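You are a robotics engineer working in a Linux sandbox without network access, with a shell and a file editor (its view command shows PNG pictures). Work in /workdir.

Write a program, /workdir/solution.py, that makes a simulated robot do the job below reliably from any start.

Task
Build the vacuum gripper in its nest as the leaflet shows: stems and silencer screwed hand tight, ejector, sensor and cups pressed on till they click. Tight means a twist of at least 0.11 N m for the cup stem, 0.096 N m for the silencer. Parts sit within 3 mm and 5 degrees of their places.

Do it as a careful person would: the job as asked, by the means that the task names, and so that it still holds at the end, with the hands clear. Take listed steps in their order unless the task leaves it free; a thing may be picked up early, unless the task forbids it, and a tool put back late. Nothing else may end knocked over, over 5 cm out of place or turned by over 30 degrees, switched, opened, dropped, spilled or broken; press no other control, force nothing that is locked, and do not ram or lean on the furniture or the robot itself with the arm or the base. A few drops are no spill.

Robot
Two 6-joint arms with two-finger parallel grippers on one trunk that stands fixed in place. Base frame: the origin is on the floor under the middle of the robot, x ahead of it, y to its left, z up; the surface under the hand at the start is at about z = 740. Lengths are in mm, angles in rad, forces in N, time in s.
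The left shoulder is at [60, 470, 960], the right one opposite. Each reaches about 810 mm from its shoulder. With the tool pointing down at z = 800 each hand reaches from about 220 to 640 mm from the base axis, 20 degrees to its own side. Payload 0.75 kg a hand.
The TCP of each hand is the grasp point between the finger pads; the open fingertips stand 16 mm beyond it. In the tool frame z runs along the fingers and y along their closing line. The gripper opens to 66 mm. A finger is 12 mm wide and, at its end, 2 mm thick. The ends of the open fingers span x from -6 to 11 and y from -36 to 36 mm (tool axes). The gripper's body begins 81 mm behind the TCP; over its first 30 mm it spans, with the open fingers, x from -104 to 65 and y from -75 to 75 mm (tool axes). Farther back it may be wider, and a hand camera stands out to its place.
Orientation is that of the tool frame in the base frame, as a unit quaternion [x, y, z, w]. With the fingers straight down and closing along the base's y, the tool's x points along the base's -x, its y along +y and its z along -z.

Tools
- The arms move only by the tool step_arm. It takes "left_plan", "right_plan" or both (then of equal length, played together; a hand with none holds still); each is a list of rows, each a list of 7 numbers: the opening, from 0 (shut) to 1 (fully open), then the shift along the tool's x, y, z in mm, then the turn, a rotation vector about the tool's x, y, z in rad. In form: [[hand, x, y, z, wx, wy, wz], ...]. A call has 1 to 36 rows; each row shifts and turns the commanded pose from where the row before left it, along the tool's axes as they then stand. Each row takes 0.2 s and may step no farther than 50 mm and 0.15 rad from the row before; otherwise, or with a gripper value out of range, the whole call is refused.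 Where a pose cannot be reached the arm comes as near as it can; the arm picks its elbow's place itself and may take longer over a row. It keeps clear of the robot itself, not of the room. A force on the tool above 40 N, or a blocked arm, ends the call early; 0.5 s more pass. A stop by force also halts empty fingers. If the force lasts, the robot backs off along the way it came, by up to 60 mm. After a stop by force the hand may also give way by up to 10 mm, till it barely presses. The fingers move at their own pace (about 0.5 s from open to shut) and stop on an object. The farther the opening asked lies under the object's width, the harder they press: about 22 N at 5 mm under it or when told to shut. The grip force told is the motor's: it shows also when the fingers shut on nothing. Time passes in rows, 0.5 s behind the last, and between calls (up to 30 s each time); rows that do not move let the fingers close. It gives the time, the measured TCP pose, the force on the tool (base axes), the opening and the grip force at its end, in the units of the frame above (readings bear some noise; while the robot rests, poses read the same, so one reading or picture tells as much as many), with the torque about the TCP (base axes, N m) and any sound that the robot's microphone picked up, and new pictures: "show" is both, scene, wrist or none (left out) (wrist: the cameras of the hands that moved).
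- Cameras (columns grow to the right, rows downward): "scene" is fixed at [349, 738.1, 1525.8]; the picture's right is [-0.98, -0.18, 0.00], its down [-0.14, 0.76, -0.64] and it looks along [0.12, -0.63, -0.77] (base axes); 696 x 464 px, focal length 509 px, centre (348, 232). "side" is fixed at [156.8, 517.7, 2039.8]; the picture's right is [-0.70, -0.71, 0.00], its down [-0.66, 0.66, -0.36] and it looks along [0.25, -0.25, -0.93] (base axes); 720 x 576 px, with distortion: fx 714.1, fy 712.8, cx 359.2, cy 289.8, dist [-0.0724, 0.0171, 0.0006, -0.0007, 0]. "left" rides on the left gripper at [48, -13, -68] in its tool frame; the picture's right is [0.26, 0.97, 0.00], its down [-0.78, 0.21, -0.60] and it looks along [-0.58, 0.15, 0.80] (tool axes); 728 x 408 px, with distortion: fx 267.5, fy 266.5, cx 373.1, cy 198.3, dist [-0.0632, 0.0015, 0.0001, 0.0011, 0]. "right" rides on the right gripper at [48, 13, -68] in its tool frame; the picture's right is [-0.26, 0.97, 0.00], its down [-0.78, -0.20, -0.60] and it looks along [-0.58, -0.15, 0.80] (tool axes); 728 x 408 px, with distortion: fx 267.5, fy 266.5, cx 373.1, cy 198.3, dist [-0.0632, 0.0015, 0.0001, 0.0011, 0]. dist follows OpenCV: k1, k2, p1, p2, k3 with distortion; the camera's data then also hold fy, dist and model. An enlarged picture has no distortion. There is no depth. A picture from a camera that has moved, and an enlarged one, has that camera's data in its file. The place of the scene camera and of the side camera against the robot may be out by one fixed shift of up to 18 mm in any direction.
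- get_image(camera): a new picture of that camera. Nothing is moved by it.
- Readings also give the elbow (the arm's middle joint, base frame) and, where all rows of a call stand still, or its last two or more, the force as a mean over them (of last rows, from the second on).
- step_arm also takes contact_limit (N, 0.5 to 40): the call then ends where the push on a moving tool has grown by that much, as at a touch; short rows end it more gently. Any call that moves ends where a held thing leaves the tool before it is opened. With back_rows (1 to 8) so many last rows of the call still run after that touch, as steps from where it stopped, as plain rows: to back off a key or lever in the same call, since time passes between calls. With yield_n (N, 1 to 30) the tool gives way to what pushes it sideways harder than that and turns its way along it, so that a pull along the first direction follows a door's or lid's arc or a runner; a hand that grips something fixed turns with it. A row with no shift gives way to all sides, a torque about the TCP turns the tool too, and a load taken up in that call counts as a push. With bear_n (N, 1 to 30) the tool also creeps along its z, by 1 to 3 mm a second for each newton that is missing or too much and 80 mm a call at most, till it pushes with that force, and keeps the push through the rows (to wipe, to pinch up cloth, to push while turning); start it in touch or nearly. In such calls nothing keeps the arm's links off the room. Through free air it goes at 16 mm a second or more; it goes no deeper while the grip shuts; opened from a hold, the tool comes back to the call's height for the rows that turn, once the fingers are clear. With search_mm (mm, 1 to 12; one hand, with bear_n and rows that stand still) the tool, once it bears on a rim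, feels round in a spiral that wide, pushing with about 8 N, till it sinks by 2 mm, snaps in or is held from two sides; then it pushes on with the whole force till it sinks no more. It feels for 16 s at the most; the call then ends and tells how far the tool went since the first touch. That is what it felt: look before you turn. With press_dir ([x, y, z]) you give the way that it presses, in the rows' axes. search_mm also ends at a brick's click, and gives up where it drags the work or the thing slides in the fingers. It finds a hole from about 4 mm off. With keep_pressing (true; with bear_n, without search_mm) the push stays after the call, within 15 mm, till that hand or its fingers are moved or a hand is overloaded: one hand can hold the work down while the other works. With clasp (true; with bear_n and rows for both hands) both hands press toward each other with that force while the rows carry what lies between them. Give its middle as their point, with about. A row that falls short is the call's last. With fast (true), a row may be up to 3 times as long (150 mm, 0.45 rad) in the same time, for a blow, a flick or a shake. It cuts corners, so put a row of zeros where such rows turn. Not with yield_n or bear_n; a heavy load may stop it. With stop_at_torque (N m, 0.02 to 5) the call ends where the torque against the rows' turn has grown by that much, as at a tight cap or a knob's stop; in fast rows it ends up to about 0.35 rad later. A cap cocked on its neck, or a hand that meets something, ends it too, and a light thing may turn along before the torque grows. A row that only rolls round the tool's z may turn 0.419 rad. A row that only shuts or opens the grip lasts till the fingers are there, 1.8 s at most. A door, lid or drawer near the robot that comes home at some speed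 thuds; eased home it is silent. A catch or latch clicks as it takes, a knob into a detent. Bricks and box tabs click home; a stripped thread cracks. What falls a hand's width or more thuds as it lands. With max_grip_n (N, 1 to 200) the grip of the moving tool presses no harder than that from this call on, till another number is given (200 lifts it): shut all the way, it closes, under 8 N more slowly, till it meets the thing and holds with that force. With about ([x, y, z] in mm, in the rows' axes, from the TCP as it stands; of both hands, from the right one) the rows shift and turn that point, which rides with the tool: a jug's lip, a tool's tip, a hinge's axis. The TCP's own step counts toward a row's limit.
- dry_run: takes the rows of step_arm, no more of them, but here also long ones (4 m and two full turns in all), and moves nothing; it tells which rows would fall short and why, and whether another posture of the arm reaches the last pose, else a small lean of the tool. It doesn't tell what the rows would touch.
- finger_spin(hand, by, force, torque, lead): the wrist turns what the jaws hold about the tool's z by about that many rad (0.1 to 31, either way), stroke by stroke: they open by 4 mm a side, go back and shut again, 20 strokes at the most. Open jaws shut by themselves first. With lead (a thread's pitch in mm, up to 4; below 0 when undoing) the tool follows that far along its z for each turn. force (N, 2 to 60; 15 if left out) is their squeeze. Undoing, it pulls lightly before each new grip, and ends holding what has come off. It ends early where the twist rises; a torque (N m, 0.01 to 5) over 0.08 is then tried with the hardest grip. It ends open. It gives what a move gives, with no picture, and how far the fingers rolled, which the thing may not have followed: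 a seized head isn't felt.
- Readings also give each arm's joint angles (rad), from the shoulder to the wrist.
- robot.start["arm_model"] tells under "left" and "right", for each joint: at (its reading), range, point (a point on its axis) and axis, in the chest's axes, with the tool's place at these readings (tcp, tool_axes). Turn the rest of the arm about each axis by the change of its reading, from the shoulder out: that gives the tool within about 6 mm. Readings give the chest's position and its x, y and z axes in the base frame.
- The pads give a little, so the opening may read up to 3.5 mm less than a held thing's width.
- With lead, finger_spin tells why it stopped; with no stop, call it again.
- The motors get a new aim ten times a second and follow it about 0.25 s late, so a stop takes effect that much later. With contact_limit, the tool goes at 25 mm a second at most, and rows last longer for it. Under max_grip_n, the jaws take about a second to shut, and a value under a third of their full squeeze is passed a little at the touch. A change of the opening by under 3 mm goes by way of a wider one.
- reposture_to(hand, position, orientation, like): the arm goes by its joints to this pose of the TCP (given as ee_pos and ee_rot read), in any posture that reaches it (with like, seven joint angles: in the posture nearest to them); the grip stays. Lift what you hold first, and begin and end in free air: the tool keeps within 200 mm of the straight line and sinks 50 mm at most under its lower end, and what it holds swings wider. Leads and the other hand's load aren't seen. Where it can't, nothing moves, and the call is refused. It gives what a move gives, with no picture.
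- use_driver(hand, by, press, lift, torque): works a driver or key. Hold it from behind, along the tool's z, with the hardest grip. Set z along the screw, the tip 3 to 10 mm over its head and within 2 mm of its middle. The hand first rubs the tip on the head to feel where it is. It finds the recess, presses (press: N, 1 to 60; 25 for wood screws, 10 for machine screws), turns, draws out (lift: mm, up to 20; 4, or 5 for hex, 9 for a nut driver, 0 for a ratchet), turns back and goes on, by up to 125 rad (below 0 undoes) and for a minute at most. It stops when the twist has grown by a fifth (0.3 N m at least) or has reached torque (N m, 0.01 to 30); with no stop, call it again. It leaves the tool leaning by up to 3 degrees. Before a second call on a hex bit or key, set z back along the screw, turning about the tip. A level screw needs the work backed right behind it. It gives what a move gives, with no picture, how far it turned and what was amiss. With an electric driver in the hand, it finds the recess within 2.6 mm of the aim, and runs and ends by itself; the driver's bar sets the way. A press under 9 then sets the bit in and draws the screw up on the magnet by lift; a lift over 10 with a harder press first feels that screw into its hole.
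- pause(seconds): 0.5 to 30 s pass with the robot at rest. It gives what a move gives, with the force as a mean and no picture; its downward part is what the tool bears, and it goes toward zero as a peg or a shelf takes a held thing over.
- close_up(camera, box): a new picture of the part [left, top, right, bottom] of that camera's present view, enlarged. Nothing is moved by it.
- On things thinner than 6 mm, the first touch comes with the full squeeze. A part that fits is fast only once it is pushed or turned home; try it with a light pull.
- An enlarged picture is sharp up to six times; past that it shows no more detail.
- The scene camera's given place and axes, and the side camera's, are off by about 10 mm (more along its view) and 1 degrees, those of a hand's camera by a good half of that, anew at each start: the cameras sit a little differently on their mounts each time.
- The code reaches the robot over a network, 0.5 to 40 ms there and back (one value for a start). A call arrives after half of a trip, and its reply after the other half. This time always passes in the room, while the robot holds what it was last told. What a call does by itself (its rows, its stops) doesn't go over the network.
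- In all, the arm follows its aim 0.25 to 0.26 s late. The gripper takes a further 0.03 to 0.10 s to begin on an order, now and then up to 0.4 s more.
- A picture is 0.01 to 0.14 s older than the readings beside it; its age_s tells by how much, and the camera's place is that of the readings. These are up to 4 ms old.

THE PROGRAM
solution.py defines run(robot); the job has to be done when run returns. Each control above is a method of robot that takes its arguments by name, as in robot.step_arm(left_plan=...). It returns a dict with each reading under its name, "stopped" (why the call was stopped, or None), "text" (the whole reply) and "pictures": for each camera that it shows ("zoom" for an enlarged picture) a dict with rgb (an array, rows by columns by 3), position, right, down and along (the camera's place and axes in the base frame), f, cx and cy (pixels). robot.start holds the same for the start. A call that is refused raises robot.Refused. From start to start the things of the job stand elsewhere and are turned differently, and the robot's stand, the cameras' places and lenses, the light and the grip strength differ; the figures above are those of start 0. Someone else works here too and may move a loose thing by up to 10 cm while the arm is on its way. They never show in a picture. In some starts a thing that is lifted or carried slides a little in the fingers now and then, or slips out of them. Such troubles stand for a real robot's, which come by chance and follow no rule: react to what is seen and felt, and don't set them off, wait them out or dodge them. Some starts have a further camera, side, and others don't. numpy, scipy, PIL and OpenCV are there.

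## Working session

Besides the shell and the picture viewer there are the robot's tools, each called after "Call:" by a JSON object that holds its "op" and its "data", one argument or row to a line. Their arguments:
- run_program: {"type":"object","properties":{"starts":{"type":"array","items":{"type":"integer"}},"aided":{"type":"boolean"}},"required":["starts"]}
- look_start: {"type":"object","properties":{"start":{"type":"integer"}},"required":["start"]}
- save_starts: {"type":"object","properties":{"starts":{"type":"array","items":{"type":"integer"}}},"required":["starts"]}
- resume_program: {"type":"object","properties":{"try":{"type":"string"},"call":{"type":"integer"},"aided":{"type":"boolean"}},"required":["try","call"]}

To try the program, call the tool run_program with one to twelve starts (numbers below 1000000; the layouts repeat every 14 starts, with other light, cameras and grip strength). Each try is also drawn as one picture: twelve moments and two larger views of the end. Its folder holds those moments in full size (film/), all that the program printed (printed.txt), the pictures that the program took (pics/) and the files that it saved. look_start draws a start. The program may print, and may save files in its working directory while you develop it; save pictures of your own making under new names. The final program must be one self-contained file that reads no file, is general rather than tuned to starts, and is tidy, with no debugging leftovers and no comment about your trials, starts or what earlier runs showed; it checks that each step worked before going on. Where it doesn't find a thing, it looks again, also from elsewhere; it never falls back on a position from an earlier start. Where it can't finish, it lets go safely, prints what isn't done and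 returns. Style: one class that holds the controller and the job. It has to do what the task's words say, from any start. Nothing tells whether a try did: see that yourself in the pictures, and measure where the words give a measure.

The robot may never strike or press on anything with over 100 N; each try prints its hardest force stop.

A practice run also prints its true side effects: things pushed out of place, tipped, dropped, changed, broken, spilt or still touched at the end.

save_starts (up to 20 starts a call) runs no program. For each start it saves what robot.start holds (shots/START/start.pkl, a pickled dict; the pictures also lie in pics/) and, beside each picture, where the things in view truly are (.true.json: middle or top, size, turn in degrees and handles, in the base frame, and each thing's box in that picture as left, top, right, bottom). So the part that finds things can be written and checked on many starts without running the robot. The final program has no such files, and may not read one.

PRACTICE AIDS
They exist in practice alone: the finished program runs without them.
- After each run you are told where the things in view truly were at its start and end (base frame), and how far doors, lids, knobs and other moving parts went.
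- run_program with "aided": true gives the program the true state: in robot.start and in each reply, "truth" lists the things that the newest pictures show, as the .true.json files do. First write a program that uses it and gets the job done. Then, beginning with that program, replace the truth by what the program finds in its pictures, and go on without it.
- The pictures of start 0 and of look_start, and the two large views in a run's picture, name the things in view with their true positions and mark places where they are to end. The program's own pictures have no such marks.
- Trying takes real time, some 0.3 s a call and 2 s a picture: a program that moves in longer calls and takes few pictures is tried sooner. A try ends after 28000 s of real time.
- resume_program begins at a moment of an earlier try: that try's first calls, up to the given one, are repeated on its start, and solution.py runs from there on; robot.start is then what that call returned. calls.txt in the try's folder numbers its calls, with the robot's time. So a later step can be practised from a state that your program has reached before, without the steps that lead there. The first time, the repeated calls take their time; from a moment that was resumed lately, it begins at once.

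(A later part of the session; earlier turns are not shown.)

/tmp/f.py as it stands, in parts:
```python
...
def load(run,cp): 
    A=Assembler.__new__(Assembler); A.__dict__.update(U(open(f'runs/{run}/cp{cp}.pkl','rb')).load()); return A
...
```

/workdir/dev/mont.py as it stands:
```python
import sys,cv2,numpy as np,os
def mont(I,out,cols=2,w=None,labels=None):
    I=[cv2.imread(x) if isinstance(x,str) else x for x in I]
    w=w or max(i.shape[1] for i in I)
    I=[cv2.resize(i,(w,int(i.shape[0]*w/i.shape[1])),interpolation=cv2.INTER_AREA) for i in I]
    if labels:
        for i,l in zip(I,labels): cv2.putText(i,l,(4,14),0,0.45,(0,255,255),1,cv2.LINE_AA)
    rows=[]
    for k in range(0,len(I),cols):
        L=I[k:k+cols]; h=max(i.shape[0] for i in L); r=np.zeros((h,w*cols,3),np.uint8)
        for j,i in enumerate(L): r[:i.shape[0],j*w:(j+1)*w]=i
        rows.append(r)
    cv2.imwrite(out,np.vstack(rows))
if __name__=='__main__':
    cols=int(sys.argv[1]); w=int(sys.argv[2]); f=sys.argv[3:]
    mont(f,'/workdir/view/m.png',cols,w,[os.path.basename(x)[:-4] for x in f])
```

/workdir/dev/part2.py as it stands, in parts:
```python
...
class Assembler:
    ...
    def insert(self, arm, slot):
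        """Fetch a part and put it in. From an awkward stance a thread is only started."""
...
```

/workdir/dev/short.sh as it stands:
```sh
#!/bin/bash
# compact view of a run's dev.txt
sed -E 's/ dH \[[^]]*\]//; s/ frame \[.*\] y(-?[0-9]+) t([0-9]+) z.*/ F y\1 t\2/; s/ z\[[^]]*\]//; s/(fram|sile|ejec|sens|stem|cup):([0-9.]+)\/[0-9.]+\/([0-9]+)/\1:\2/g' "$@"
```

```bash
cd /workdir; for r in 038_start25 038_start18; do echo == $r; bash dev/short.sh runs/$r/dev.txt | grep -v -E "guide|fingers .*\[|senses|held real|  mouth" | cut -c1-170; done
```

```text
== 038_start25
#25 t30 calibrated left fram:0.22 fram:0.22 fram:0.98 fram:0.94 fram:1.00 fram:0.99 [-0.0 0.2 -0.2 -2.0 0.6 -3.5] [526.0 206.0 794.3 0.0 0.0 0.5] []
#40 t51 calibrated right fram:0.85 fram:0.97 fram:0.87 fram:0.98 [0.0 0.0 -0.2 -0.6 -0.1 -1.6] [528.1 197.3 795.1 0.0 0.0 -0.2] []
#40 t51 CHECKPOINT silencer [0. 0.] real 59
#47 t60  identify left silencer [465.6 447.1 773.0] stem:0.82 sile:0.37 False []
#48 t60  identify left silencer [476.2 400.8 773.0] stem:0.80 sile:0.40 False []
#49 t60  identify left silencer [455.0 493.3 773.0] stem:0.77 sile:0.32 False []
#50 t60  identify left silencer [615.8 449.6 773.0] stem:0.22 sile:0.75 [615.8 449.6 769.4] tilt 0 head 0 []
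#50 t60  take left own 0 lean 0 turn 48
#60 t76  taken w 16.5 sile:0.81 sile:0.79 [-0.1 -0.0 1.1 0.1 -0.0 -0.0] [0.8 0.2 0.2] []
#60 t76  engage lean 0 [-100.0 0.0 100.0]
#78 t93   press 3 False 2 [-0.1 0.1 -3.4] [-2.3, 1.7, 5.0]
#101 t152   screw 4.06 turns 2 -1 9 3 3 2 -1 2 6 3 0 6 6 6 33
#108 t160   height True 0.22 fram:0.99 fram:0.73 sile:0.79 [] frame []
#108 t160 CHECKPOINT ejector [ 0. 43.] real 183
#115 t168  identify left ejector [633.2 500.6 773.0] ejec:0.87 [634.7 500.6 762.8] tilt 0 head 0 []
#115 t168  take left own 0 lean 0 turn 40
#127 t182  taken w 20.4 ejec:0.87 ejec:0.84 [1.1 -0.0 1.9 0.1 0.6 -0.0] [-0.6 0.6 0.3] []
#127 t182  engage lean 0 [-100.0 -56.0 -8.0]
#154 t206   press 3 False 2 [-0.4 0.6 -4.5] [-7.6, 4.0, 1.8]
#160 t211    !! step_arm snap None
#160 t211   press 24 True 5 [0.1 0.1 -10.6] [-6.9, 2.5, 11.0]
#167 t218   height True -0.54 fram:0.96 fram:0.79 ejec:0.87 [] frame []
#167 t218 CHECKPOINT sensor [  0. -43.] real 257
#174 t227  identify left sensor [605.8 398.4 773.0] sens:0.69 [600.7 398.0 766.7] tilt 0 head 0 []
#174 t227  take left own 5 lean 5 turn -0
#183 t237  taken w 16.5 sens:0.77 sens:0.85 [0.6 0.0 1.0 -0.0 0.3 0.0] [-0.4 0.4 0.1] []
#183 t237  engage lean 5 [-100.0 0.0 100.0]
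#194 t247   press 3 False 2 [0.2 -0.7 -3.5] [0.4, 1.3, 3.8]
#200 t252    !! step_arm snap None
#200 t252   press 20 True 5 [0.1 0.2 -8.2] [0.2, -0.5, 10.0]
#207 t259   height True 0.15 fram:0.98 fram:0.68 sens:0.88 [] frame []
#207 t259 CHECKPOINT stem [ 49. -78.] real 313
#214 t266  identify left stem [465.4 446.9 773.0] stem:0.81 sile:0.37 [467.3 447.2 770.7] tilt 0 head 0 []
#214 t266  take left own 20 lean 20 turn -60
#226 t280  taken w 20.1 stem:0.75 stem:0.82 [-0.2 0.0 -0.1 -0.2 -0.5 0.1] [-1.0 -0.1 0.0] []
#226 t280  engage lean 20 [-64.0 4.0 64.0]
#241 t294   press 3 False 2 [0.8 -0.4 -5.3] [-7.2, 6.5, 2.7]
#271 t397   screw 4.10 turns 7 5 5 6 5 2 3 4 9 1 4 4 6 4 13 8 19 35
#278 t406   height True -1.60 fram:0.78 fram:0.82 stem:0.66 [] frame []
#278 t406 CHECKPOINT stem [49. 78.] real 521
#282 t410  identify left stem [476.2 400.8 773.0] stem:0.82 sile:0.39 [477.4 400.6 771.3] tilt 0 head 0 []
#282 t410  take left own 0 lean 0 turn 0
#292 t422  taken w 20.4 stem:0.73 stem:0.71 [0.6 -0.0 1.0 -0.1 -0.3 0.0] [0.2 -0.0 -0.9] []
#292 t422  engage lean 0 [-100.0 0.0 100.0]
#309 t436   press 3 False 3 [0.5 -0.3 -4.4] [-11.6, 4.4, 2.4]
#332 t495   screw 4.06 turns 9 2 1 6 6 7 2 3 2 1 3 3 8 11 40
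#339 t504   height True 0.99 fram:0.89 fram:0.93 stem:0.74 [] frame []
#339 t504 CHECKPOINT stem [-49. -78.] real 662
#343 t508  identify left stem [487.0 353.8 773.0] stem:0.80 sile:0.41 [488.3 353.3 770.8] tilt 0 head 0 []
#343 t508  take left own 0 lean 0 turn -48
#354 t521  taken w 20.1 stem:0.75 stem:0.75 [0.1 -0.1 0.1 0.6 -0.3 -0.0] [-0.5 0.2 -0.2] []
#354 t521  engage lean 0 [-100.0 0.0 100.0]
#375 t539   press 3 False 2 [1.0 -0.7 -3.6] [-7.2, 6.6, 1.4]
#399 t600   screw 4.17 turns -1 3 -1 0 2 4 -2 6 5 1 0 2 5 6 21 24
#406 t609   height True -0.41 fram:0.97 fram:0.75 stem:0.80 [] frame []
#406 t609 CHECKPOINT stem [-49.  78.] real 814
#410 t613  identify left stem [455.3 493.1 773.0] stem:0.71 sile:0.35 [456.6 494.8 771.4] tilt 0 head 0 []
#410 t613  take left own 0 lean 0 turn 0
#421 t626  taken w 20.4 stem:0.74 stem:0.72 [0.4 -0.1 -0.2 0.4 0.4 -0.0] [-0.5 -0.4 -0.7] []
#421 t626  engage lean 0 [-100.0 0.0 100.0]
#441 t642   press 3 False 2 [-0.1 0.1 -4.7] [-4.1, 1.6, 1.6]
#465 t702   screw 4.17 turns -4 5 4 9 5 6 2 1 9 3 -1 -1 -1 11 17 33
#472 t712   height True 0.25 fram:0.94 fram:0.82 stem:0.71 [] frame []
#472 t712 CHECKPOINT cup [ 49. -78.] real 963
#479 t720  identify left cup [390.8 -53.3 773.0] cup:0.82 [388.7 -52.7 773.7] tilt 0 head 0 []
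#479 t720  take left own 20 lean 20 turn -0
#491 t734  taken w 30.9 cup:0.81 cup:0.90 [-0.5 -0.4 1.0 0.3 -0.7 -0.1] [-0.2 0.2 -0.9] []
#491 t734  engage lean 20 [-64.0 0.0 64.0]
#511 t751   press 3 False 3 [1.7 -1.0 -3.5] [-8.3, 3.8, 5.3]
#515 t754    !! step_arm snap None
#515 t754   press 12 True 3 [0.3 0.4 -6.5] [-4.9, 2.9, 5.4]
#522 t761   height True 0.79 fram:1.00 fram:0.84 cup:0.85 [] frame []
#522 t761 CHECKPOINT cup [49. 78.] real 1033
#528 t770  identify right cup [374.0 3.7 773.0] cup:0.72 [366.9 3.1 772.5] tilt 0 head 0 []
#534 t780  identify left cup [368.9 5.2 773.0] cup:0.83 [366.9 9.1 773.0] tilt 0 head 0 []
#534 t780  take left own 20 lean 20 turn 0
#543 t790  taken w 30.6 cup:0.81 cup:0.91 [-0.1 -0.3 -0.4 0.2 -0.6 -0.1] [0.0 0.6 -0.1] []
#543 t790  engage lean 20 [-100.0 0.0 100.0]
#569 t812   press 3 False 4 [2.3 0.4 -4.7] [-0.7, 0.6, 2.2]
#573 t816    !! step_arm snap None
#573 t816   press 12 True 3 [0.4 -0.3 -4.3] [-4.7, 1.4, 7.0]
#580 t822   height True 0.72 fram:0.99 fram:0.71 cup:0.86 [] frame []
#580 t822 CHECKPOINT cup [-49. -78.] real 1117
#584 t826  identify left cup [421.2 -147.5 773.0] cup:0.25 False []
#584 t826  nothing at left [368.9 5.2]
#591 t839  identify right cup [432.2 -184.2 773.0] cup:0.72 [428.0 -185.8 774.4] tilt 0 head 0 []
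#591 t839  put aside right
#594 t843  take right own 0 lean 0 turn 20
#603 t853  taken w 31.5 cup:0.72 cup:0.72 [-0.3 0.2 -0.2 -0.2 -0.1 0.0] [-0.5 -0.0 0.2] []
#617 t867   press 1.5 False 5 [0.6 1.2 -0.6] [2.1, 0.4, 0.4]
#620 t871  set down [300.0 0.0 754.8] tilt 0 head 0 cup:0.75
#620 t871  put aside -> True
#625 t881  identify left cup [299.0 9.5 773.0] cup:0.77 [300.7 7.2 754.6] tilt 0 head 0 []
#625 t881  take left own 20 lean 20 turn 0
#632 t889  taken w 0.0 cup:0.84 None None []
#632 t889 TROUBLE the fingers missed the cup
#632 t889 recover
#634 t895 CHECKPOINT cup [-49. -78.] real 1199
#637 t898  level fram:0.98 [0.5 -1.2 2.4 3.1 0.3 -1.1] []
#641 t901   height False 0.45 fram:0.98 fram:0.81 cup:0.11 [] frame []
#645 t904  identify left cup [289.0 63.8 773.0] cup:0.91 [292.8 63.4 753.4] tilt 66 head -100 []
#645 t904  put aside left
#648 t912  take left own 35 lean -31 turn -40
#660 t925  taken w 30.6 cup:0.83 cup:0.84 [0.5 0.5 -1.0 -0.4 0.4 0.3] [-0.6 0.5 -0.4] []
#673 t942   press 1.5 False 7 [3.0 -6.1 -3.7] [-5.2, 6.7, 8.7]
#676 t946  set down [440.0 60.0 754.8] tilt 0 head 0 cup:0.84
#676 t946  put aside -> True
#679 t950  identify left cup [441.8 54.5 773.0] cup:0.75 [444.2 53.0 754.0] tilt 0 head 0 []
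#679 t950  take left own 20 lean 20 turn -48
#689 t962  taken w 30.0 cup:0.85 cup:0.82 [-0.4 0.3 0.2 -0.2 -1.1 0.1] [-0.4 -0.5 0.7] []
#689 t962  engage lean 20 [-100.0 0.0 100.0]
#708 t979   press 3 False 5 [2.0 -2.2 -3.6] [0.5, 1.2, 6.7]
#713 t983    !! step_arm snap None
#713 t983   press 12 True 4 [-0.1 1.1 -6.3] [-2.0, 1.8, 4.3]
#720 t990   height True -0.21 fram:0.96 fram:0.79 cup:0.80 [] frame []
#720 t990 CHECKPOINT cup [-49.  78.] real 1328
#725 t997  nothing at right [432.2 -184.2]
#732 t1005  identify right cup [410.6 -119.5 773.0] cup:0.72 [407.1 -123.1 774.1] tilt 0 head 0 []
#732 t1005  put aside right
#735 t1008  take right own 0 lean 0 turn -0
#744 t1018  taken w 29.4 cup:0.81 cup:0.75 [-0.6 0.2 -0.5 -0.4 -0.8 0.0] [0.2 0.2 0.0] []
#755 t1030   press 1.5 False 5 [0.2 0.5 -1.1] [0.9, -0.5, -0.8]
#758 t1034  set down [300.0 0.0 754.8] tilt 0 head 0 cup:0.76
#758 t1034  put aside -> True
#763 t1044  identify left cup [299.4 8.9 773.0] cup:0.78 [300.9 6.8 754.6] tilt 0 head 0 []
#763 t1044  take left own 20 lean 20 turn 0
#776 t1058  taken w 30.6 cup:0.83 cup:0.88 [-2.2 -0.3 -1.3 0.9 -0.7 -0.3] [-0.2 0.5 0.1] []
#776 t1058  engage lean 20 [-100.0 0.0 100.0]
#789 t1070   press 3 False 3 [1.3 -0.1 -5.5] [-1.8, 1.5, 3.2]
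#793 t1074    !! step_arm snap None
#793 t1074   press 12 True 3 [0.6 0.5 -3.7] [-4.3, 2.5, 9.8]
#800 t1080   height True 0.47 fram:0.87 fram:0.70 cup:0.79 [] frame []
#803 t1083  level fram:0.97 [0.4 -0.9 -0.1 0.5 -0.4 -0.3] []
#803 t1083 recover
== 038_start18
#13 t17 recover
#26 t33 recover
#42 t53 calibrated left fram:1.00 fram:0.99 fram:0.96 fram:1.00 [-0.0 0.1 -0.1 -2.5 0.3 -2.4] [578.4 158.4 794.7 0.0 0.0 0.4] []
#57 t73 calibrated right fram:0.93 fram:0.98 fram:1.00 fram:0.97 [-0.0 0.4 -0.3 -6.2 -1.2 -1.0] [598.8 128.8 794.5 0.0 0.0 -1.7] []
#57 t73 CHECKPOINT silencer [0. 0.] real 83
#64 t81  identify left silencer [492.2 388.3 773.0] stem:0.78 sile:0.42 False []
#65 t81  identify left silencer [467.7 428.9 773.0] stem:0.77 sile:0.31 False []
#66 t81  identify left silencer [442.5 469.5 773.0] stem:0.79 sile:0.30 False []
#67 t81  identify left silencer [623.3 423.1 773.0] stem:0.16 sile:0.72 [623.9 423.3 769.4] tilt 0 head 0 []
#67 t81  take left own 15 lean 15 turn 4
#76 t96  taken w 16.6 sile:0.72 sile:0.68 [0.7 0.0 0.7 -0.3 0.3 0.1] [0.8 0.6 0.2] []
#76 t96  engage lean 15 [-76.0 0.0 76.0]
#98 t115   press 3 False 5 [3.8 -1.7 -0.6] [-7.1, 2.8, 8.2]
#124 t135   press 3 False 6 [0.5 0.3 -2.4] [-0.1, 0.1, 13.1]
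#150 t232   screw 4.01 turns -1 8 9 6 6 11 7 5 0 -1 5 6 2 1 3 23
#157 t240   height True -0.39 fram:0.92 fram:0.74 sile:0.73 [] frame []
#157 t240 CHECKPOINT ejector [ 0. 43.] real 297
#164 t249  identify left ejector [623.3 477.8 773.0] ejec:0.89 [623.9 477.9 764.1] tilt 0 head 0 []
#164 t249  take left own 10 lean 10 turn 0
#178 t262  taken w 20.6 ejec:0.83 ejec:0.85 [-0.1 -0.0 0.4 0.2 -0.1 -0.0] [0.1 0.1 -0.6] []
#178 t262  engage lean 10 [-100.0 -32.0 4.0]
#202 t282   press 3 False 2 [0.3 0.4 -3.6] [-3.4, 0.7, 6.0]
#223 t296   press 3 False 2 [0.1 0.1 -4.4] [-13.5, 7.2, 3.1]
#229 t301    !! step_arm snap None
#229 t301   press 24 True 5 [-0.0 1.0 -9.4] [2.8, -1.9, 16.2]
#236 t308   height True 0.15 fram:0.89 fram:0.70 ejec:0.84 [] frame []
#236 t308 CHECKPOINT sensor [  0. -43.] real 394
#243 t316  identify left sensor [629.9 369.8 773.0] sens:0.74 [624.9 370.1 767.2] tilt 0 head 0 []
#243 t316  take left own 20 lean 20 turn -0
#253 t327  taken w 16.6 sens:0.78 sens:0.89 [0.3 -0.0 0.0 0.1 -0.8 -0.0] [0.4 -0.2 0.1] []
#253 t327  engage lean 20 [-56.0 -16.0 -8.0]
#273 t344   press 3 False 2 [0.7 -0.9 -4.6] [-12.8, 9.1, 4.5]
#279 t348    !! step_arm snap None
#279 t348   press 20 True 5 [-0.6 0.6 -7.8] [2.3, -3.1, 12.7]
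#286 t355   height True 0.35 fram:0.90 fram:0.74 sens:0.91 [] frame []
#286 t355 CHECKPOINT stem [ 49. -78.] real 468
#293 t363  identify left stem [492.5 388.3 773.0] stem:0.80 sile:0.23 [493.6 388.3 770.4] tilt 0 head 0 []
#293 t363  take left own 40 lean 40 turn -44
#304 t377  taken w 20.6 stem:0.69 stem:0.70 [0.0 0.1 0.1 -0.5 -0.1 0.4] [-0.6 0.2 0.4] []
#304 t377  engage lean 40 [-32.0 8.0 32.0]
#333 t401   press 3 False 3 [1.6 -1.0 -3.3] [-3.4, 2.3, 5.4]
#384 t525   screw 4.02 turns 10 5 12 11 6 10 10 7 6 16 5 4 3 9 7 13 14 11 0 12 -4 8 -2 6 -1 15 7 26
#391 t533   height True -0.65 fram:0.76 fram:0.39 stem:0.71 [] frame []
#391 t533 CHECKPOINT stem [49. 78.] real 721
#395 t538  identify left stem [518.2 350.6 773.0] stem:0.77 sile:0.43 [518.9 347.9 771.0] tilt 0 head 0 []
#395 t538  take left own 15 lean 15 turn -0
#405 t549  taken w 20.2 stem:0.73 stem:0.77 [-0.2 -0.1 -1.3 0.3 -0.1 -0.1] [0.3 -0.1 -0.5] []
#405 t549  engage lean 15 [-64.0 0.0 64.0]
#418 t560   press 3 False 2 [0.8 -0.1 -3.5] [-7.0, 3.1, 1.7]
#437 t574   press 3 False 6 [2.5 -0.4 -1.5] [-8.4, 3.5, 8.7]
#453 t585   press 3 False 5 [3.0 -1.1 -0.9] [-11.2, 4.3, 8.1]
#466 t594   press 3 False 3 [0.5 0.3 -4.9] [0.1, 0.0, 2.8]
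#496 t697   screw 4.09 turns 13 2 7 6 4 8 8 11 5 2 1 9 -1 3 9 2 15 29
#503 t705   height True 0.66 fram:0.89 fram:0.84 stem:0.71 [] frame []
#503 t705 CHECKPOINT stem [-49. -78.] real 993
#507 t709  identify left stem [467.7 429.5 773.0] stem:0.79 sile:0.31 [469.7 429.9 770.4] tilt 0 head 0 []
#507 t709  take left own 15 lean 15 turn -28
#517 t721  taken w 20.6 stem:0.81 stem:0.73 [0.6 -0.1 -0.8 0.3 0.2 -0.1] [-1.5 -0.6 -0.3] []
#517 t721  engage lean 15 [-68.0 0.0 68.0]
#530 t733   press 3 False 2 [0.4 -0.3 -4.2] [-7.4, 6.1, 1.1]
#560 t839   screw 4.06 turns 1 7 8 7 6 4 3 1 6 -1 -3 7 7 1 0 5 21 25
#567 t846   height True -1.17 fram:1.00 fram:0.69 stem:0.80 [] frame []
#567 t846 CHECKPOINT stem [-49.  78.] real 1194
#571 t851  identify left stem [441.8 469.7 773.0] stem:0.74 sile:0.45 [443.1 470.3 770.1] tilt 0 head 0 []
#571 t851  take left own 0 lean 0 turn 0
#581 t862  taken w 20.8 stem:0.76 stem:0.70 [0.2 0.0 0.1 0.5 -0.3 -0.0] [-0.4 -0.2 0.4] []
#581 t862  engage lean 0 [-100.0 0.0 100.0]
#596 t874   press 3 False 1 [-0.7 0.6 -3.2] [-6.0, 2.3, 3.1]
#622 t939   screw 4.28 turns 1 3 8 2 2 0 0 5 3 -1 3 6 4 4 7 19 32
#629 t947   height True -0.83 fram:0.99 fram:0.80 stem:0.79 [] frame []
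#629 t947 CHECKPOINT cup [ 49. -78.] real 1326
#636 t956  identify left cup [381.8 40.1 773.0] cup:0.76 [378.6 44.3 774.5] tilt 0 head 0 []
#636 t956  take left own 40 lean 40 turn -32
#646 t968  taken w 30.4 cup:0.76 cup:0.83 [-1.2 1.2 -0.3 -1.4 -0.4 1.2] [0.3 0.1 -0.3] []
#646 t968  engage lean 40 [-36.0 0.0 36.0]
#664 t984   press 3 False 5 [1.8 -5.3 -0.4] [-6.7, 4.7, 7.4]
#698 t1009   press 3 False 4 [0.4 -1.4 -7.5] [-12.6, 8.9, 3.5]
#701 t1011    !! step_arm snap None
#701 t1011   press 12 True 2 [0.1 -0.3 -1.9] [-8.8, 6.9, 5.5]
#708 t1018   height True -0.14 fram:1.00 fram:0.80 cup:0.82 [] frame []
#708 t1018 CHECKPOINT cup [49. 78.] real 1434
#712 t1022  identify left cup [405.4 -23.8 773.0] cup:0.80 [402.0 -17.6 774.9] tilt 0 head 0 []
#712 t1022  take left own 20 lean 20 turn 0
#726 t1035  taken w 30.0 cup:0.78 cup:0.86 [-0.7 -0.7 -0.7 1.0 -0.9 -0.4] [0.1 0.2 -0.6] []
#726 t1035  engage lean 20 [-68.0 0.0 68.0]
#748 t1053   press 3 False 1 [0.0 0.3 -4.0] [-8.7, 2.9, 1.4]
#751 t1055    !! step_arm snap None
#751 t1055   press 12 True 2 [1.0 -0.5 -4.9] [-10.1, 3.6, 1.9]
#758 t1062   height True 1.00 fram:0.97 fram:0.62 cup:0.82 [] frame []
#758 t1062 CHECKPOINT cup [-49. -78.] real 1497
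#764 t1071  identify right cup [440.4 -100.7 773.0] cup:0.87 [435.3 -101.0 774.1] tilt 0 head 0 []
#764 t1071  put aside right
#767 t1074  take right own 0 lean 0 turn 16
#779 t1086  taken w 31.7 cup:0.85 cup:0.82 [0.6 -0.3 0.4 0.7 0.6 -0.0] [0.1 0.3 -0.7] []
#791 t1098   press 1.5 False 6 [1.6 2.5 -2.3] [0.9, 0.5, -0.9]
#794 t1102  set down [320.0 -20.0 754.8] tilt 0 head 0 cup:0.83
#794 t1102  put aside -> True
#799 t1112  identify left cup [307.2 -0.0 773.0] cup:0.69 [308.6 -1.5 755.7] tilt 0 head 0 []
#799 t1112  take left own 20 lean 20 turn 0
#809 t1122  taken w 31.3 cup:0.84 cup:0.80 [-0.6 -0.4 -0.9 0.5 -1.0 -0.2] [0.0 -0.1 0.4] []
#809 t1122  engage lean 20 [-72.0 0.0 72.0]
#823 t1134   press 3 False 4 [1.3 -1.7 -5.5] [-0.1, 0.5, 3.1]
#826 t1137    !! step_arm snap None
#826 t1137   press 12 True 2 [0.1 -0.1 -4.0] [-10.6, 7.5, 5.4]
#833 t1144   height True -0.24 fram:0.94 fram:0.80 cup:0.83 [] frame []
#833 t1144 CHECKPOINT cup [-49.  78.] real 1597
#839 t1152  identify right cup [460.4 -164.1 773.0] cup:0.82 [456.4 -164.0 773.4] tilt 0 head 0 []
#839 t1152  put aside right
#842 t1156  take right own 0 lean 0 turn 0
#852 t1167  taken w 29.2 cup:0.86 cup:0.79 [-0.7 0.0 -1.6 0.0 -0.8 -0.0] [0.2 0.2 -0.5] []
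#863 t1178   press 1.5 False 5 [0.4 -0.0 -1.2] [1.3, 0.7, -0.8]
#866 t1183  set down [320.0 -20.0 754.8] tilt 0 head 0 cup:0.82
#866 t1183  put aside -> True
#871 t1192  identify left cup [305.5 -2.9 773.0] cup:0.71 [306.7 -4.2 755.9] tilt 0 head 0 []
#871 t1192  take left own 20 lean 20 turn 0
#882 t1204  taken w 29.8 cup:0.82 cup:0.81 [0.3 -0.0 -1.9 0.3 -0.7 -0.1] [0.3 -0.3 0.1] []
#882 t1204  engage lean 20 [-100.0 0.0 100.0]
#899 t1218   press 3 False 2 [0.2 -0.0 -4.6] [-2.2, 0.4, 2.4]
#903 t1221    !! step_arm snap None
#903 t1221   press 12 True 3 [0.6 -0.2 -4.5] [-1.7, 0.6, 7.1]
#910 t1227   height True 0.01 fram:0.84 fram:0.74 cup:0.79 [] frame []
#913 t1231  level fram:0.99 [2.0 -2.1 1.8 2.6 -0.1 0.2] []
#913 t1231 recover
```

View /workdir/runs/038_start25/film.png

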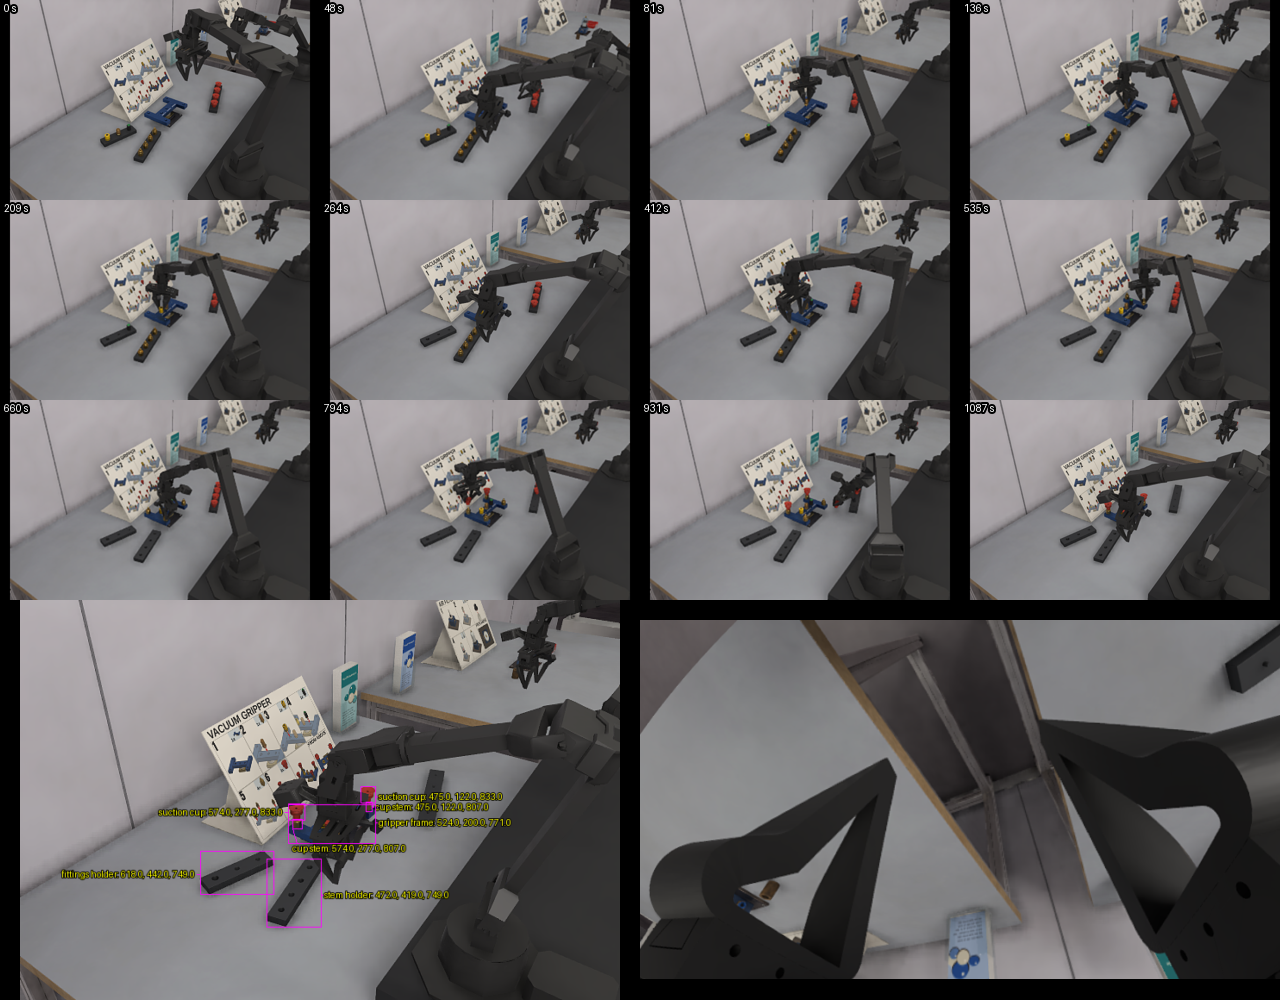

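View /workdir/runs/038_start18/film.png

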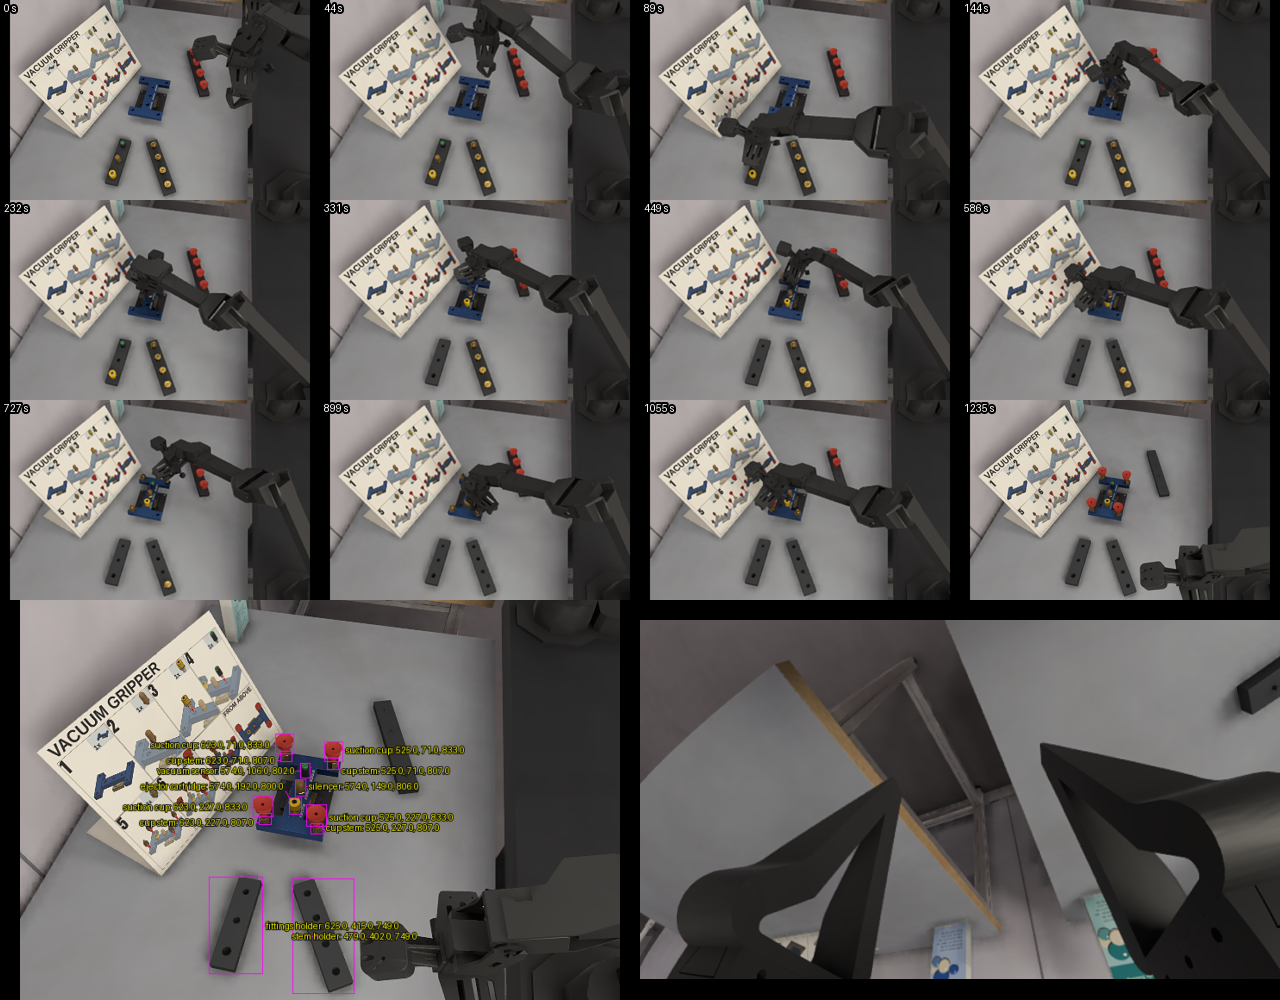

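```bash
cd /workdir; grep -E "^#6(2[0-9]|3[0-4]) " runs/038_start25/moves.txt | cut -c1-200; ls runs/038_start25 | grep -E "^o06[2-4]"; python3 - <<'E'
import pickle,numpy as np
L=pickle.load(open('runs/038_start25/log.pkl','rb'))
for e in L:
    if 624<=e['n']<=633 and 'left_ee_pos' in e['r']:
        r=e['r']; print(e['n'],e['call'],r['time'],r['left_ee_pos'],r['left_gripper_width'],r['left_finger_force'],r['left_ft_force'],r.get('heard'))
E
head -12 runs/038_start18/moves.txt | cut -c1-180; python3 - <<'E'
import sys; sys.path.insert(0,'/workdir/dev')
from dbg import *
import os
os.chdir('/workdir')
ims=[cv2.imread(f) for f in sorted(glob.glob('runs/038_start25/o06[2-4]*'))]
print([f for f in sorted(glob.glob('runs/038_start25/o06[2-4]*'))])
ims=[cv2.resize(i,(420,int(420*i.shape[0]/i.shape[1]))) for i in ims]
H=max(i.shape[0] for i in ims); ims=[np.pad(i,((0,H-i.shape[0]),(0,0),(0,0))) for i in ims]
while len(ims)%3: ims.append(ims[0]*0)
cv2.imwrite('/tmp/m.png',np.vstack([np.hstack(ims[k:k+3]) for k in range(0,len(ims),3)]))
E
```

```text
#620 rise let_go 7 want [-0.3 -71.1 -15.6 -1.1 86.8 1.0] miss [-0.3 5.8 -10.8 -0.5 11.1 -2.1] tcp [0.4 0.2 -0.1]
#621 travel park 18 want [-1290.3 -1110.9 1061.0 -4.8 45.1 -2.1] miss [0.6 -2.8 -11.3 -2.9 10.5 -1.2] tcp [1.2 -0.7 3.9]
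#622 jump left 0.7s lag [3.8 9.6 3.5 1.3 4.8 2.8] moved [0.0 0.0 0.0 0.0 0.0 0.0] trim [0.6 -1.7 2.1 1.5 -1.2 0.8]
#623 travel visit 13 want [1263.2 730.2 -885.9 -2.7 165.8 -30.6] miss [-2.4 3.4 6.4 -6.2 -13.2 -3.7] tcp [2.5 0.3 -3.5]
#626 jump left 1.4s lag [-1.4 7.0 21.5 -2.1 -15.9 -1.2] moved [0.5 0.6 -2.7 -1.7 4.2 0.3] trim [0.6 -1.7 2.1 1.5 -1.2 0.0]
#627 travel take 8 want [20.9 173.8 269.1 7.7 -790.5 29.8] miss [-1.3 0.4 4.9 4.0 -3.8 -2.6] tcp [-0.3 1.1 -1.5]
#629 move take 2 want [-2.1 11.5 27.0 -1.7 -40.0 -2.5] miss [-1.2 0.6 2.9 3.7 -7.6 -7.3] tcp [0.3 -0.1 -0.7]
#630 move take 4 want [1.2 59.6 1.1 -3.4 -56.6 7.0] miss [-1.0 0.6 0.9 -1.7 2.9 3.8] tcp [0.1 1.2 -0.8]
#631 creep guide 1 want [0.0 3.6 0.0 6.1 -13.2 0.0] miss [-0.5 2.6 -0.4 -1.3 4.6 5.5] tcp [-0.2 1.2 -1.5]
#632 grip take 3 want [0.5 -2.6 0.4 1.3 -4.6 -5.5] miss [-0.1 2.9 -1.6 -8.0 -0.7 13.5] tcp [0.8 0.2 -1.0]
#633 creep recove 3 want [0.0 0.0 0.0 0.0 0.0 0.0] miss [-0.1 0.5 -5.4 -4.9 7.3 6.3] tcp [0.7 -0.4 0.8]
#634 rise recove 19 want [0.4 -246.1 -99.5 1.6 345.6 -1.9] miss [0.4 -3.5 -0.2 0.4 -1.3 1.8] tcp [-0.0 -0.6 2.0]
o0620_set.jpg
o0625_id.jpg
o0632_take.jpg
o0637_level.jpg
o0641_height.jpg
o0641_height1.jpg
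o0645_id.jpg
626 reposture_to 882.5 [280.4, 55.9, 955.5] 66.0 0.1 [-0.5, 0.9, -0.3] None
627 step_arm 884.6 [298.5, 3.5, 812.6] 56.1 0.1 [0.7, 0.1, 1.9] None
629 step_arm 885.7 [298.3, 7.9, 800.4] 51.0 0.0 [0.7, -1.9, 3.5] None
630 step_arm 887.0 [298.4, 9.3, 772.3] 51.0 0.1 [-0.7, 1.9, 2.9] None
631 step_arm 887.7 [298.6, 8.7, 769.8] 51.0 0.0 [-2.4, 4.9, 3.0] None
632 step_arm 889.1 [299.6, 7.7, 770.4] 0.0 26.1 [-1.7, 3.7, 2.5] None
633 step_arm 890.2 [300.3, 7.3, 771.2] 30.0 0.0 [-2.8, 5.8, 0.6] None
#4 jump left 0.8s lag [3.1 19.7 -3.1 1.9 7.3 1.5] moved [-0.1 -0.5 1.0 -0.1 -0.5 -0.0] trim [0.0 0.0 0.0 0.0 0.0 0.0]
#5 travel visit 11 want [678.0 977.2 -1475.6 -0.9 495.6 -26.0] miss [3.4 -13.0 24.8 -2.4 -8.1 1.7] tcp [-3.1 0.2 -0.5]
#8 jump left 2.0s lag [3.7 -7.1 38.5 -0.2 -9.7 3.5] moved [-0.8 0.4 -1.1 0.2 0.7 -0.3] trim [0.0 -1.6 1.6 0.0 -1.6 0.3]
#9 travel visit 9 want [133.0 46.6 258.0 -83.7 -438.9 931.5] miss [3.0 -0.1 5.5 3.0 -3.3 2.9] tcp [-1.8 -1.5 -1.7]
#11 jump left 1.0s lag [0.3 4.7 6.6 5.3 1.8 -1.6] moved [-0.1 1.0 -7.0 0.2 6.4 0.5] trim [0.0 -1.6 2.7 0.0 -2.3 0.9]
#12 travel visit 15 want [-352.4 -101.5 239.8 560.3 -212.2 -2114.0] miss [0.1 5.3 -1.7 -0.8 -6.4 -1.0] tcp [1.4 -0.1 -2.2]
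#14 jump left 1.0s lag [2.7 9.8 0.7 -4.0 -1.9 1.8] moved [0.3 2.6 -0.7 -0.4 0.1 0.1] trim [0.0 -0.6 2.4 -0.2 -3.5 0.7]
#15 travel park 15 want [-467.3 -942.5 982.0 -432.5 156.9 1243.2] miss [-5.2 -0.6 -11.6 0.2 9.1 -8.8] tcp [1.4 1.5 3.4]
#17 jump left 0.8s lag [-4.7 20.2 -8.5 2.5 4.0 -10.2] moved [0.2 -0.0 0.0 0.2 0.0 0.1] trim [0.0 -0.7 2.4 -0.2 -1.9 0.7]
#18 travel visit 11 want [686.2 984.1 -1471.6 -0.4 490.5 -14.4] miss [2.7 -5.9 19.2 -3.0 -13.1 -3.2] tcp [-1.0 -0.4 -2.6]
#21 jump left 2.0s lag [3.2 -0.7 35.0 -1.7 -16.6 -0.6] moved [-0.3 4.0 -7.7 0.3 8.1 -0.0] trim [0.0 -1.9 4.0 -0.2 -3.5 0.1]
#22 travel visit 8 want [134.8 67.5 228.1 -130.1 -415.8 892.4] miss [5.1 6.4 -14.2 -1.1 10.2 1.5] tcp [-0.5 -2.8 0.8]
['runs/038_start25/o0620_set.jpg', 'runs/038_start25/o0625_id.jpg', 'runs/038_start25/o0632_take.jpg', 'runs/038_start25/o0637_level.jpg', 'runs/038_start25/o0641_height.jpg', 'runs/038_start25/o0641_height1.jpg', 'runs/038_start25/o0645_id.jpg']
```

View /tmp/m.png

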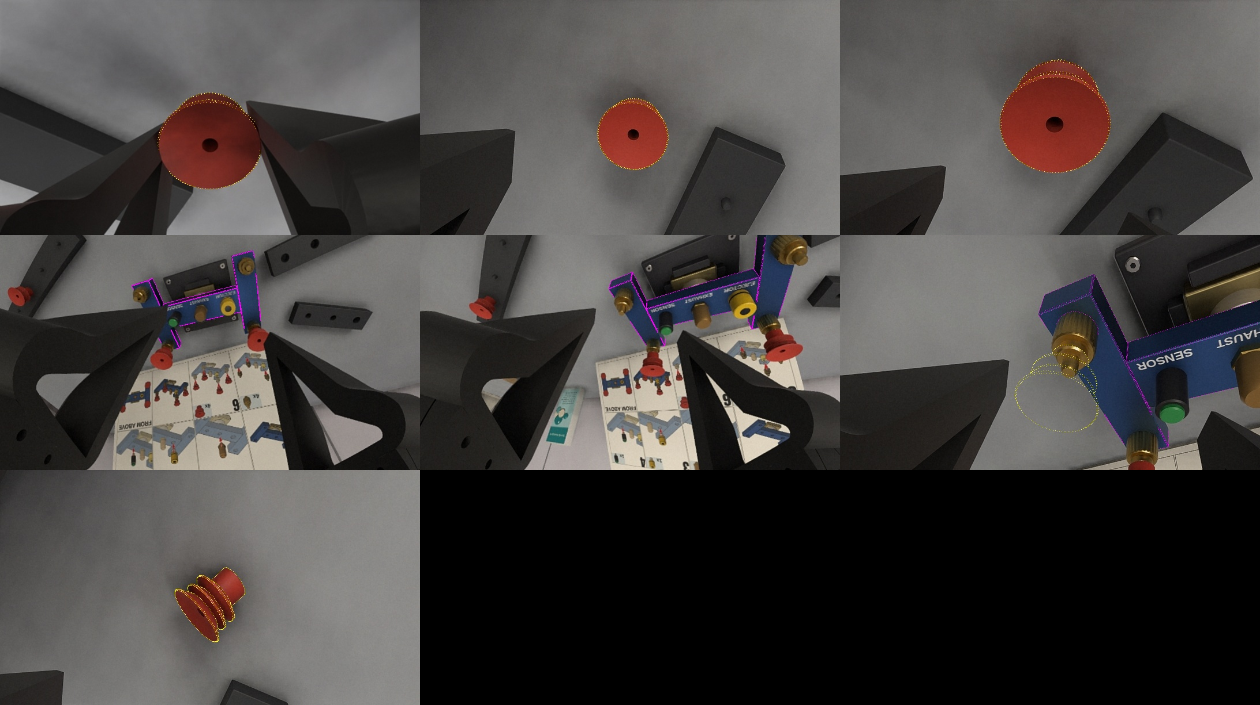

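```bash
cd /workdir; sed -n '626,634p' runs/038_start25/calls.txt; cp solution.py /tmp/stub.py; cat > solution.py <<'E'
import sys,pickle; sys.path.insert(0,'/workdir/dev')
import numpy as np
def run(robot):
    L=pickle.load(open('/workdir/runs/038_start25/log.pkl','rb'))
    kw={e['n']:e['kw'] for e in L}
    def tr(r,tag):
        print(tag,r.get('left_ee_pos'),r.get('left_gripper_width'),r.get('left_finger_force'),[(t['centre'],t['tilt']) for t in r.get('truth') or [] if 'suction' in t['name'] and t['centre'][0]<350])
    tr(robot.get_image(camera='left'),'before')
    tr(robot.get_image(camera='scene'),'before')
    print(kw[632])
    r=robot.step_arm(show='both',**kw[632]); tr(r,'after')
E
```

```text
626 882.5 s reposture_to
627 884.6 s step_arm
628 884.6 s close_up
629 885.7 s step_arm
630 887.0 s step_arm
631 887.7 s step_arm
632 889.1 s step_arm
633 890.2 s step_arm
634 894.6 s step_arm
```

Call:
{"op": "resume_program", "data": {
  "try": "038_start25",
  "call": 631,
  "aided": true
}}

```text
start 25: the program ran to its end; ended at 889 s after 3 calls; force stops 0; side effects: none; picture: runs/039_start25/film.png
truly, at the start (base frame, mm): silencer middle [617.0, 442.0, 770.0], turned -109.0 degrees; ejector cartridge middle [635.0, 494.0, 764.0], turned -109.0 degrees; vacuum sensor middle [600.0, 391.0, 766.0], turned -109.0 degrees; cup stem middle [457.0, 489.0, 771.0], turned -78.0 degrees; cup stem middle [467.0, 442.0, 771.0], turned -78.0 degrees; cup stem middle [477.0, 395.0, 771.0], turned -78.0 degrees; cup stem middle [488.0, 348.0, 771.0], turned -78.0 degrees; suction cup middle [363.0, 5.0, 773.0], turned -72.0 degrees; suction cup middle [384.0, -58.0, 773.0], turned -72.0 degrees; suction cup middle [405.0, -121.0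, 773.0], turned -72.0 degrees; suction cup middle [425.0, -183.0, 773.0], turned -72.0 degrees; cup holder middle [394.0, -89.0, 752.0], turned -72.0 degrees; stem holder middle [472.0, 418.0, 749.0], turned -78.0 degrees; gripper frame middle [524.0, 200.0, 771.0], turned -90.0 degrees
truly, at the end (base frame, mm): silencer middle [524.0, 200.0, 806.0], turned 174.0 degrees; ejector cartridge middle [525.0, 243.0, 800.0], turned 126.0 degrees; vacuum sensor middle [523.0, 157.0, 802.0], turned -135.0 degrees; cup stem middle [476.0, 279.0, 807.0], turned -107.0 degrees; cup stem middle [572.0, 121.0, 807.0], turned -44.0 degrees; cup stem middle [574.0, 277.0, 807.0], turned -89.0 degrees; cup stem middle [474.0, 123.0, 807.0], turned -67.0 degrees; suction cup middle [574.0, 277.0, 833.0], turned -35.0 degrees; suction cup middle [572.0, 121.0, 833.0], turned -49.0 degrees; suction cup middle [404.0, -121.0, 773.0], turned -72.0 degrees; suction cup middle [289.0, 60.0, 754.0], turned -74.0 degrees; cup holder middle [394.0, -89.0, 752.0], turned -72.0 degrees; gripper frame middle [524.0, 200.0, 771.0], turned -91.0 degrees; stem holder middle [472.0, 419.0, 749.0], turned -78.0 degrees
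before None None None [([289.0, 60.0, 754.0], 66)]
before None None None [([289.0, 60.0, 754.0], 66)]
{'fast': False, 'left_plan': [[0.0, -0.0, 0.0, -0.0, -0.0, -0.0, -0.0], [0.0, -0.0, 0.0, -0.0, -0.0, -0.0, -0.0], [0.0, -0.0, 0.0, -0.0, -0.0, -0.0, -0.0]]}
after [299.8, 7.7, 770.3] 0.0 26.0 [([289.0, 60.0, 754.0], 66)]
```

```bash
cd /workdir; cat > solution.py <<'E'
import sys,pickle; sys.path.insert(0,'/workdir/dev')
import numpy as np
def run(robot):
    L=pickle.load(open('/workdir/runs/038_start25/log.pkl','rb'))
    kw={e['n']:e['kw'] for e in L}
    def tr(r,tag):
        print(tag,r.get('left_ee_pos'),r.get('left_gripper_width'),r.get('left_ft_force'),[(t['centre'],t['tilt']) for t in r.get('truth') or [] if 'suction' in t['name'] and t['centre'][0]<350])
    tr(robot.get_image(camera='left'),'before')
    for n in (629,630,631):
        for row in kw[n]['left_plan']:
            r=robot.step_arm(show='wrist',left_plan=[row]); tr(r,(n,row))
E
```

```text
(no output)
```

Call:
{"op": "resume_program", "data": {
  "try": "038_start25",
  "call": 628,
  "aided": true
}}

```text
start 25: the program ran to its end; ended at 890 s after 8 calls; force stops 0; side effects: none; picture: runs/040_start25/film.png
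truly, at the start (base frame, mm): silencer middle [617.0, 442.0, 770.0], turned -109.0 degrees; ejector cartridge middle [635.0, 494.0, 764.0], turned -109.0 degrees; vacuum sensor middle [600.0, 391.0, 766.0], turned -109.0 degrees; cup stem middle [457.0, 489.0, 771.0], turned -78.0 degrees; cup stem middle [467.0, 442.0, 771.0], turned -78.0 degrees; cup stem middle [477.0, 395.0, 771.0], turned -78.0 degrees; cup stem middle [488.0, 348.0, 771.0], turned -78.0 degrees; suction cup middle [363.0, 5.0, 773.0], turned -72.0 degrees; suction cup middle [384.0, -58.0, 773.0], turned -72.0 degrees; suction cup middle [405.0, -121.0, 773.0], turned -72.0 degrees; suction cup middle [425.0, -183.0, 773.0], turned -72.0 degrees; cup holder middle [394.0, -89.0, 752.0], turned -72.0 degrees; stem holder middle [472.0, 418.0, 749.0], turned -78.0 degrees; gripper frame middle [524.0, 200.0, 771.0], turned -90.0 degrees
truly, at the end (base frame, mm): silencer middle [524.0, 200.0, 806.0], turned 174.0 degrees; ejector cartridge middle [525.0, 243.0, 800.0], turned 126.0 degrees; vacuum sensor middle [523.0, 157.0, 802.0], turned -135.0 degrees; cup stem middle [476.0, 279.0, 807.0], turned -107.0 degrees; cup stem middle [572.0, 121.0, 807.0], turned -44.0 degrees; cup stem middle [574.0, 277.0, 807.0], turned -89.0 degrees; cup stem middle [474.0, 123.0, 807.0], turned -67.0 degrees; suction cup middle [574.0, 277.0, 833.0], turned -35.0 degrees; suction cup middle [572.0, 121.0, 833.0], turned -49.0 degrees; suction cup middle [404.0, -121.0, 773.0], turned -72.0 degrees; suction cup middle [289.0, 60.0, 754.0], turned -74.0 degrees; cup holder middle [394.0, -89.0, 752.0], turned -72.0 degrees; gripper frame middle [524.0, 200.0, 771.0], turned -91.0 degrees; stem holder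 middle [472.0, 419.0, 749.0], turned -78.0 degrees
before None None None [([283.0, 65.0, 756.0], 56)]
(629, [0.7727272727272727, 4.2, 2.9, 4.8, -0.0019, -0.0005, 0.0006]) [297.2, 4.7, 807.6] 51.0 [0.0, -1.3, 2.0] [([288.0, 60.0, 754.0], 65)]
(629, [0.7727272727272727, 4.7, 2.6, 5.1, -0.0014, -0.0002, -0.0024]) [297.4, 7.6, 801.2] 51.0 [-0.2, -0.7, 2.5] [([289.0, 60.0, 754.0], 66)]
(630, [0.7727272727272727, 2.5, 0.2, 6.4, -0.0017, 0.0008, -0.001]) [297.5, 8.6, 792.1] 51.0 [-1.6, 0.7, 2.6] [([289.0, 60.0, 754.0], 66)]
(630, [0.7727272727272727, 2.4, 0.5, 6.5, -0.0001, -0.0001, -0.0002]) [297.7, 8.7, 785.6] 51.0 [0.0, 0.8, 2.9] [([289.0, 60.0, 754.0], 66)]
(630, [0.7727272727272727, 2.5, 0.5, 6.6, -0.0001, 0.0, -0.0002]) [298.2, 8.7, 778.3] 51.0 [-1.0, 1.1, 2.6] [([289.0, 60.0, 754.0], 66)]
(630, [0.7727272727272727, 2.5, 0.5, 6.5, -0.0004, -0.0, -0.0003]) [298.1, 8.9, 771.4] 51.0 [-0.9, 0.8, 3.2] [([289.0, 60.0, 754.0], 66)]
(631, [0.7727272727272727, -3.5, -1.7, 0.9, 0.0037, -0.0129, -0.0087]) [298.2, 8.1, 769.0] 51.0 [-2.9, 5.0, 2.9] [([289.0, 60.0, 754.0], 66)]
```

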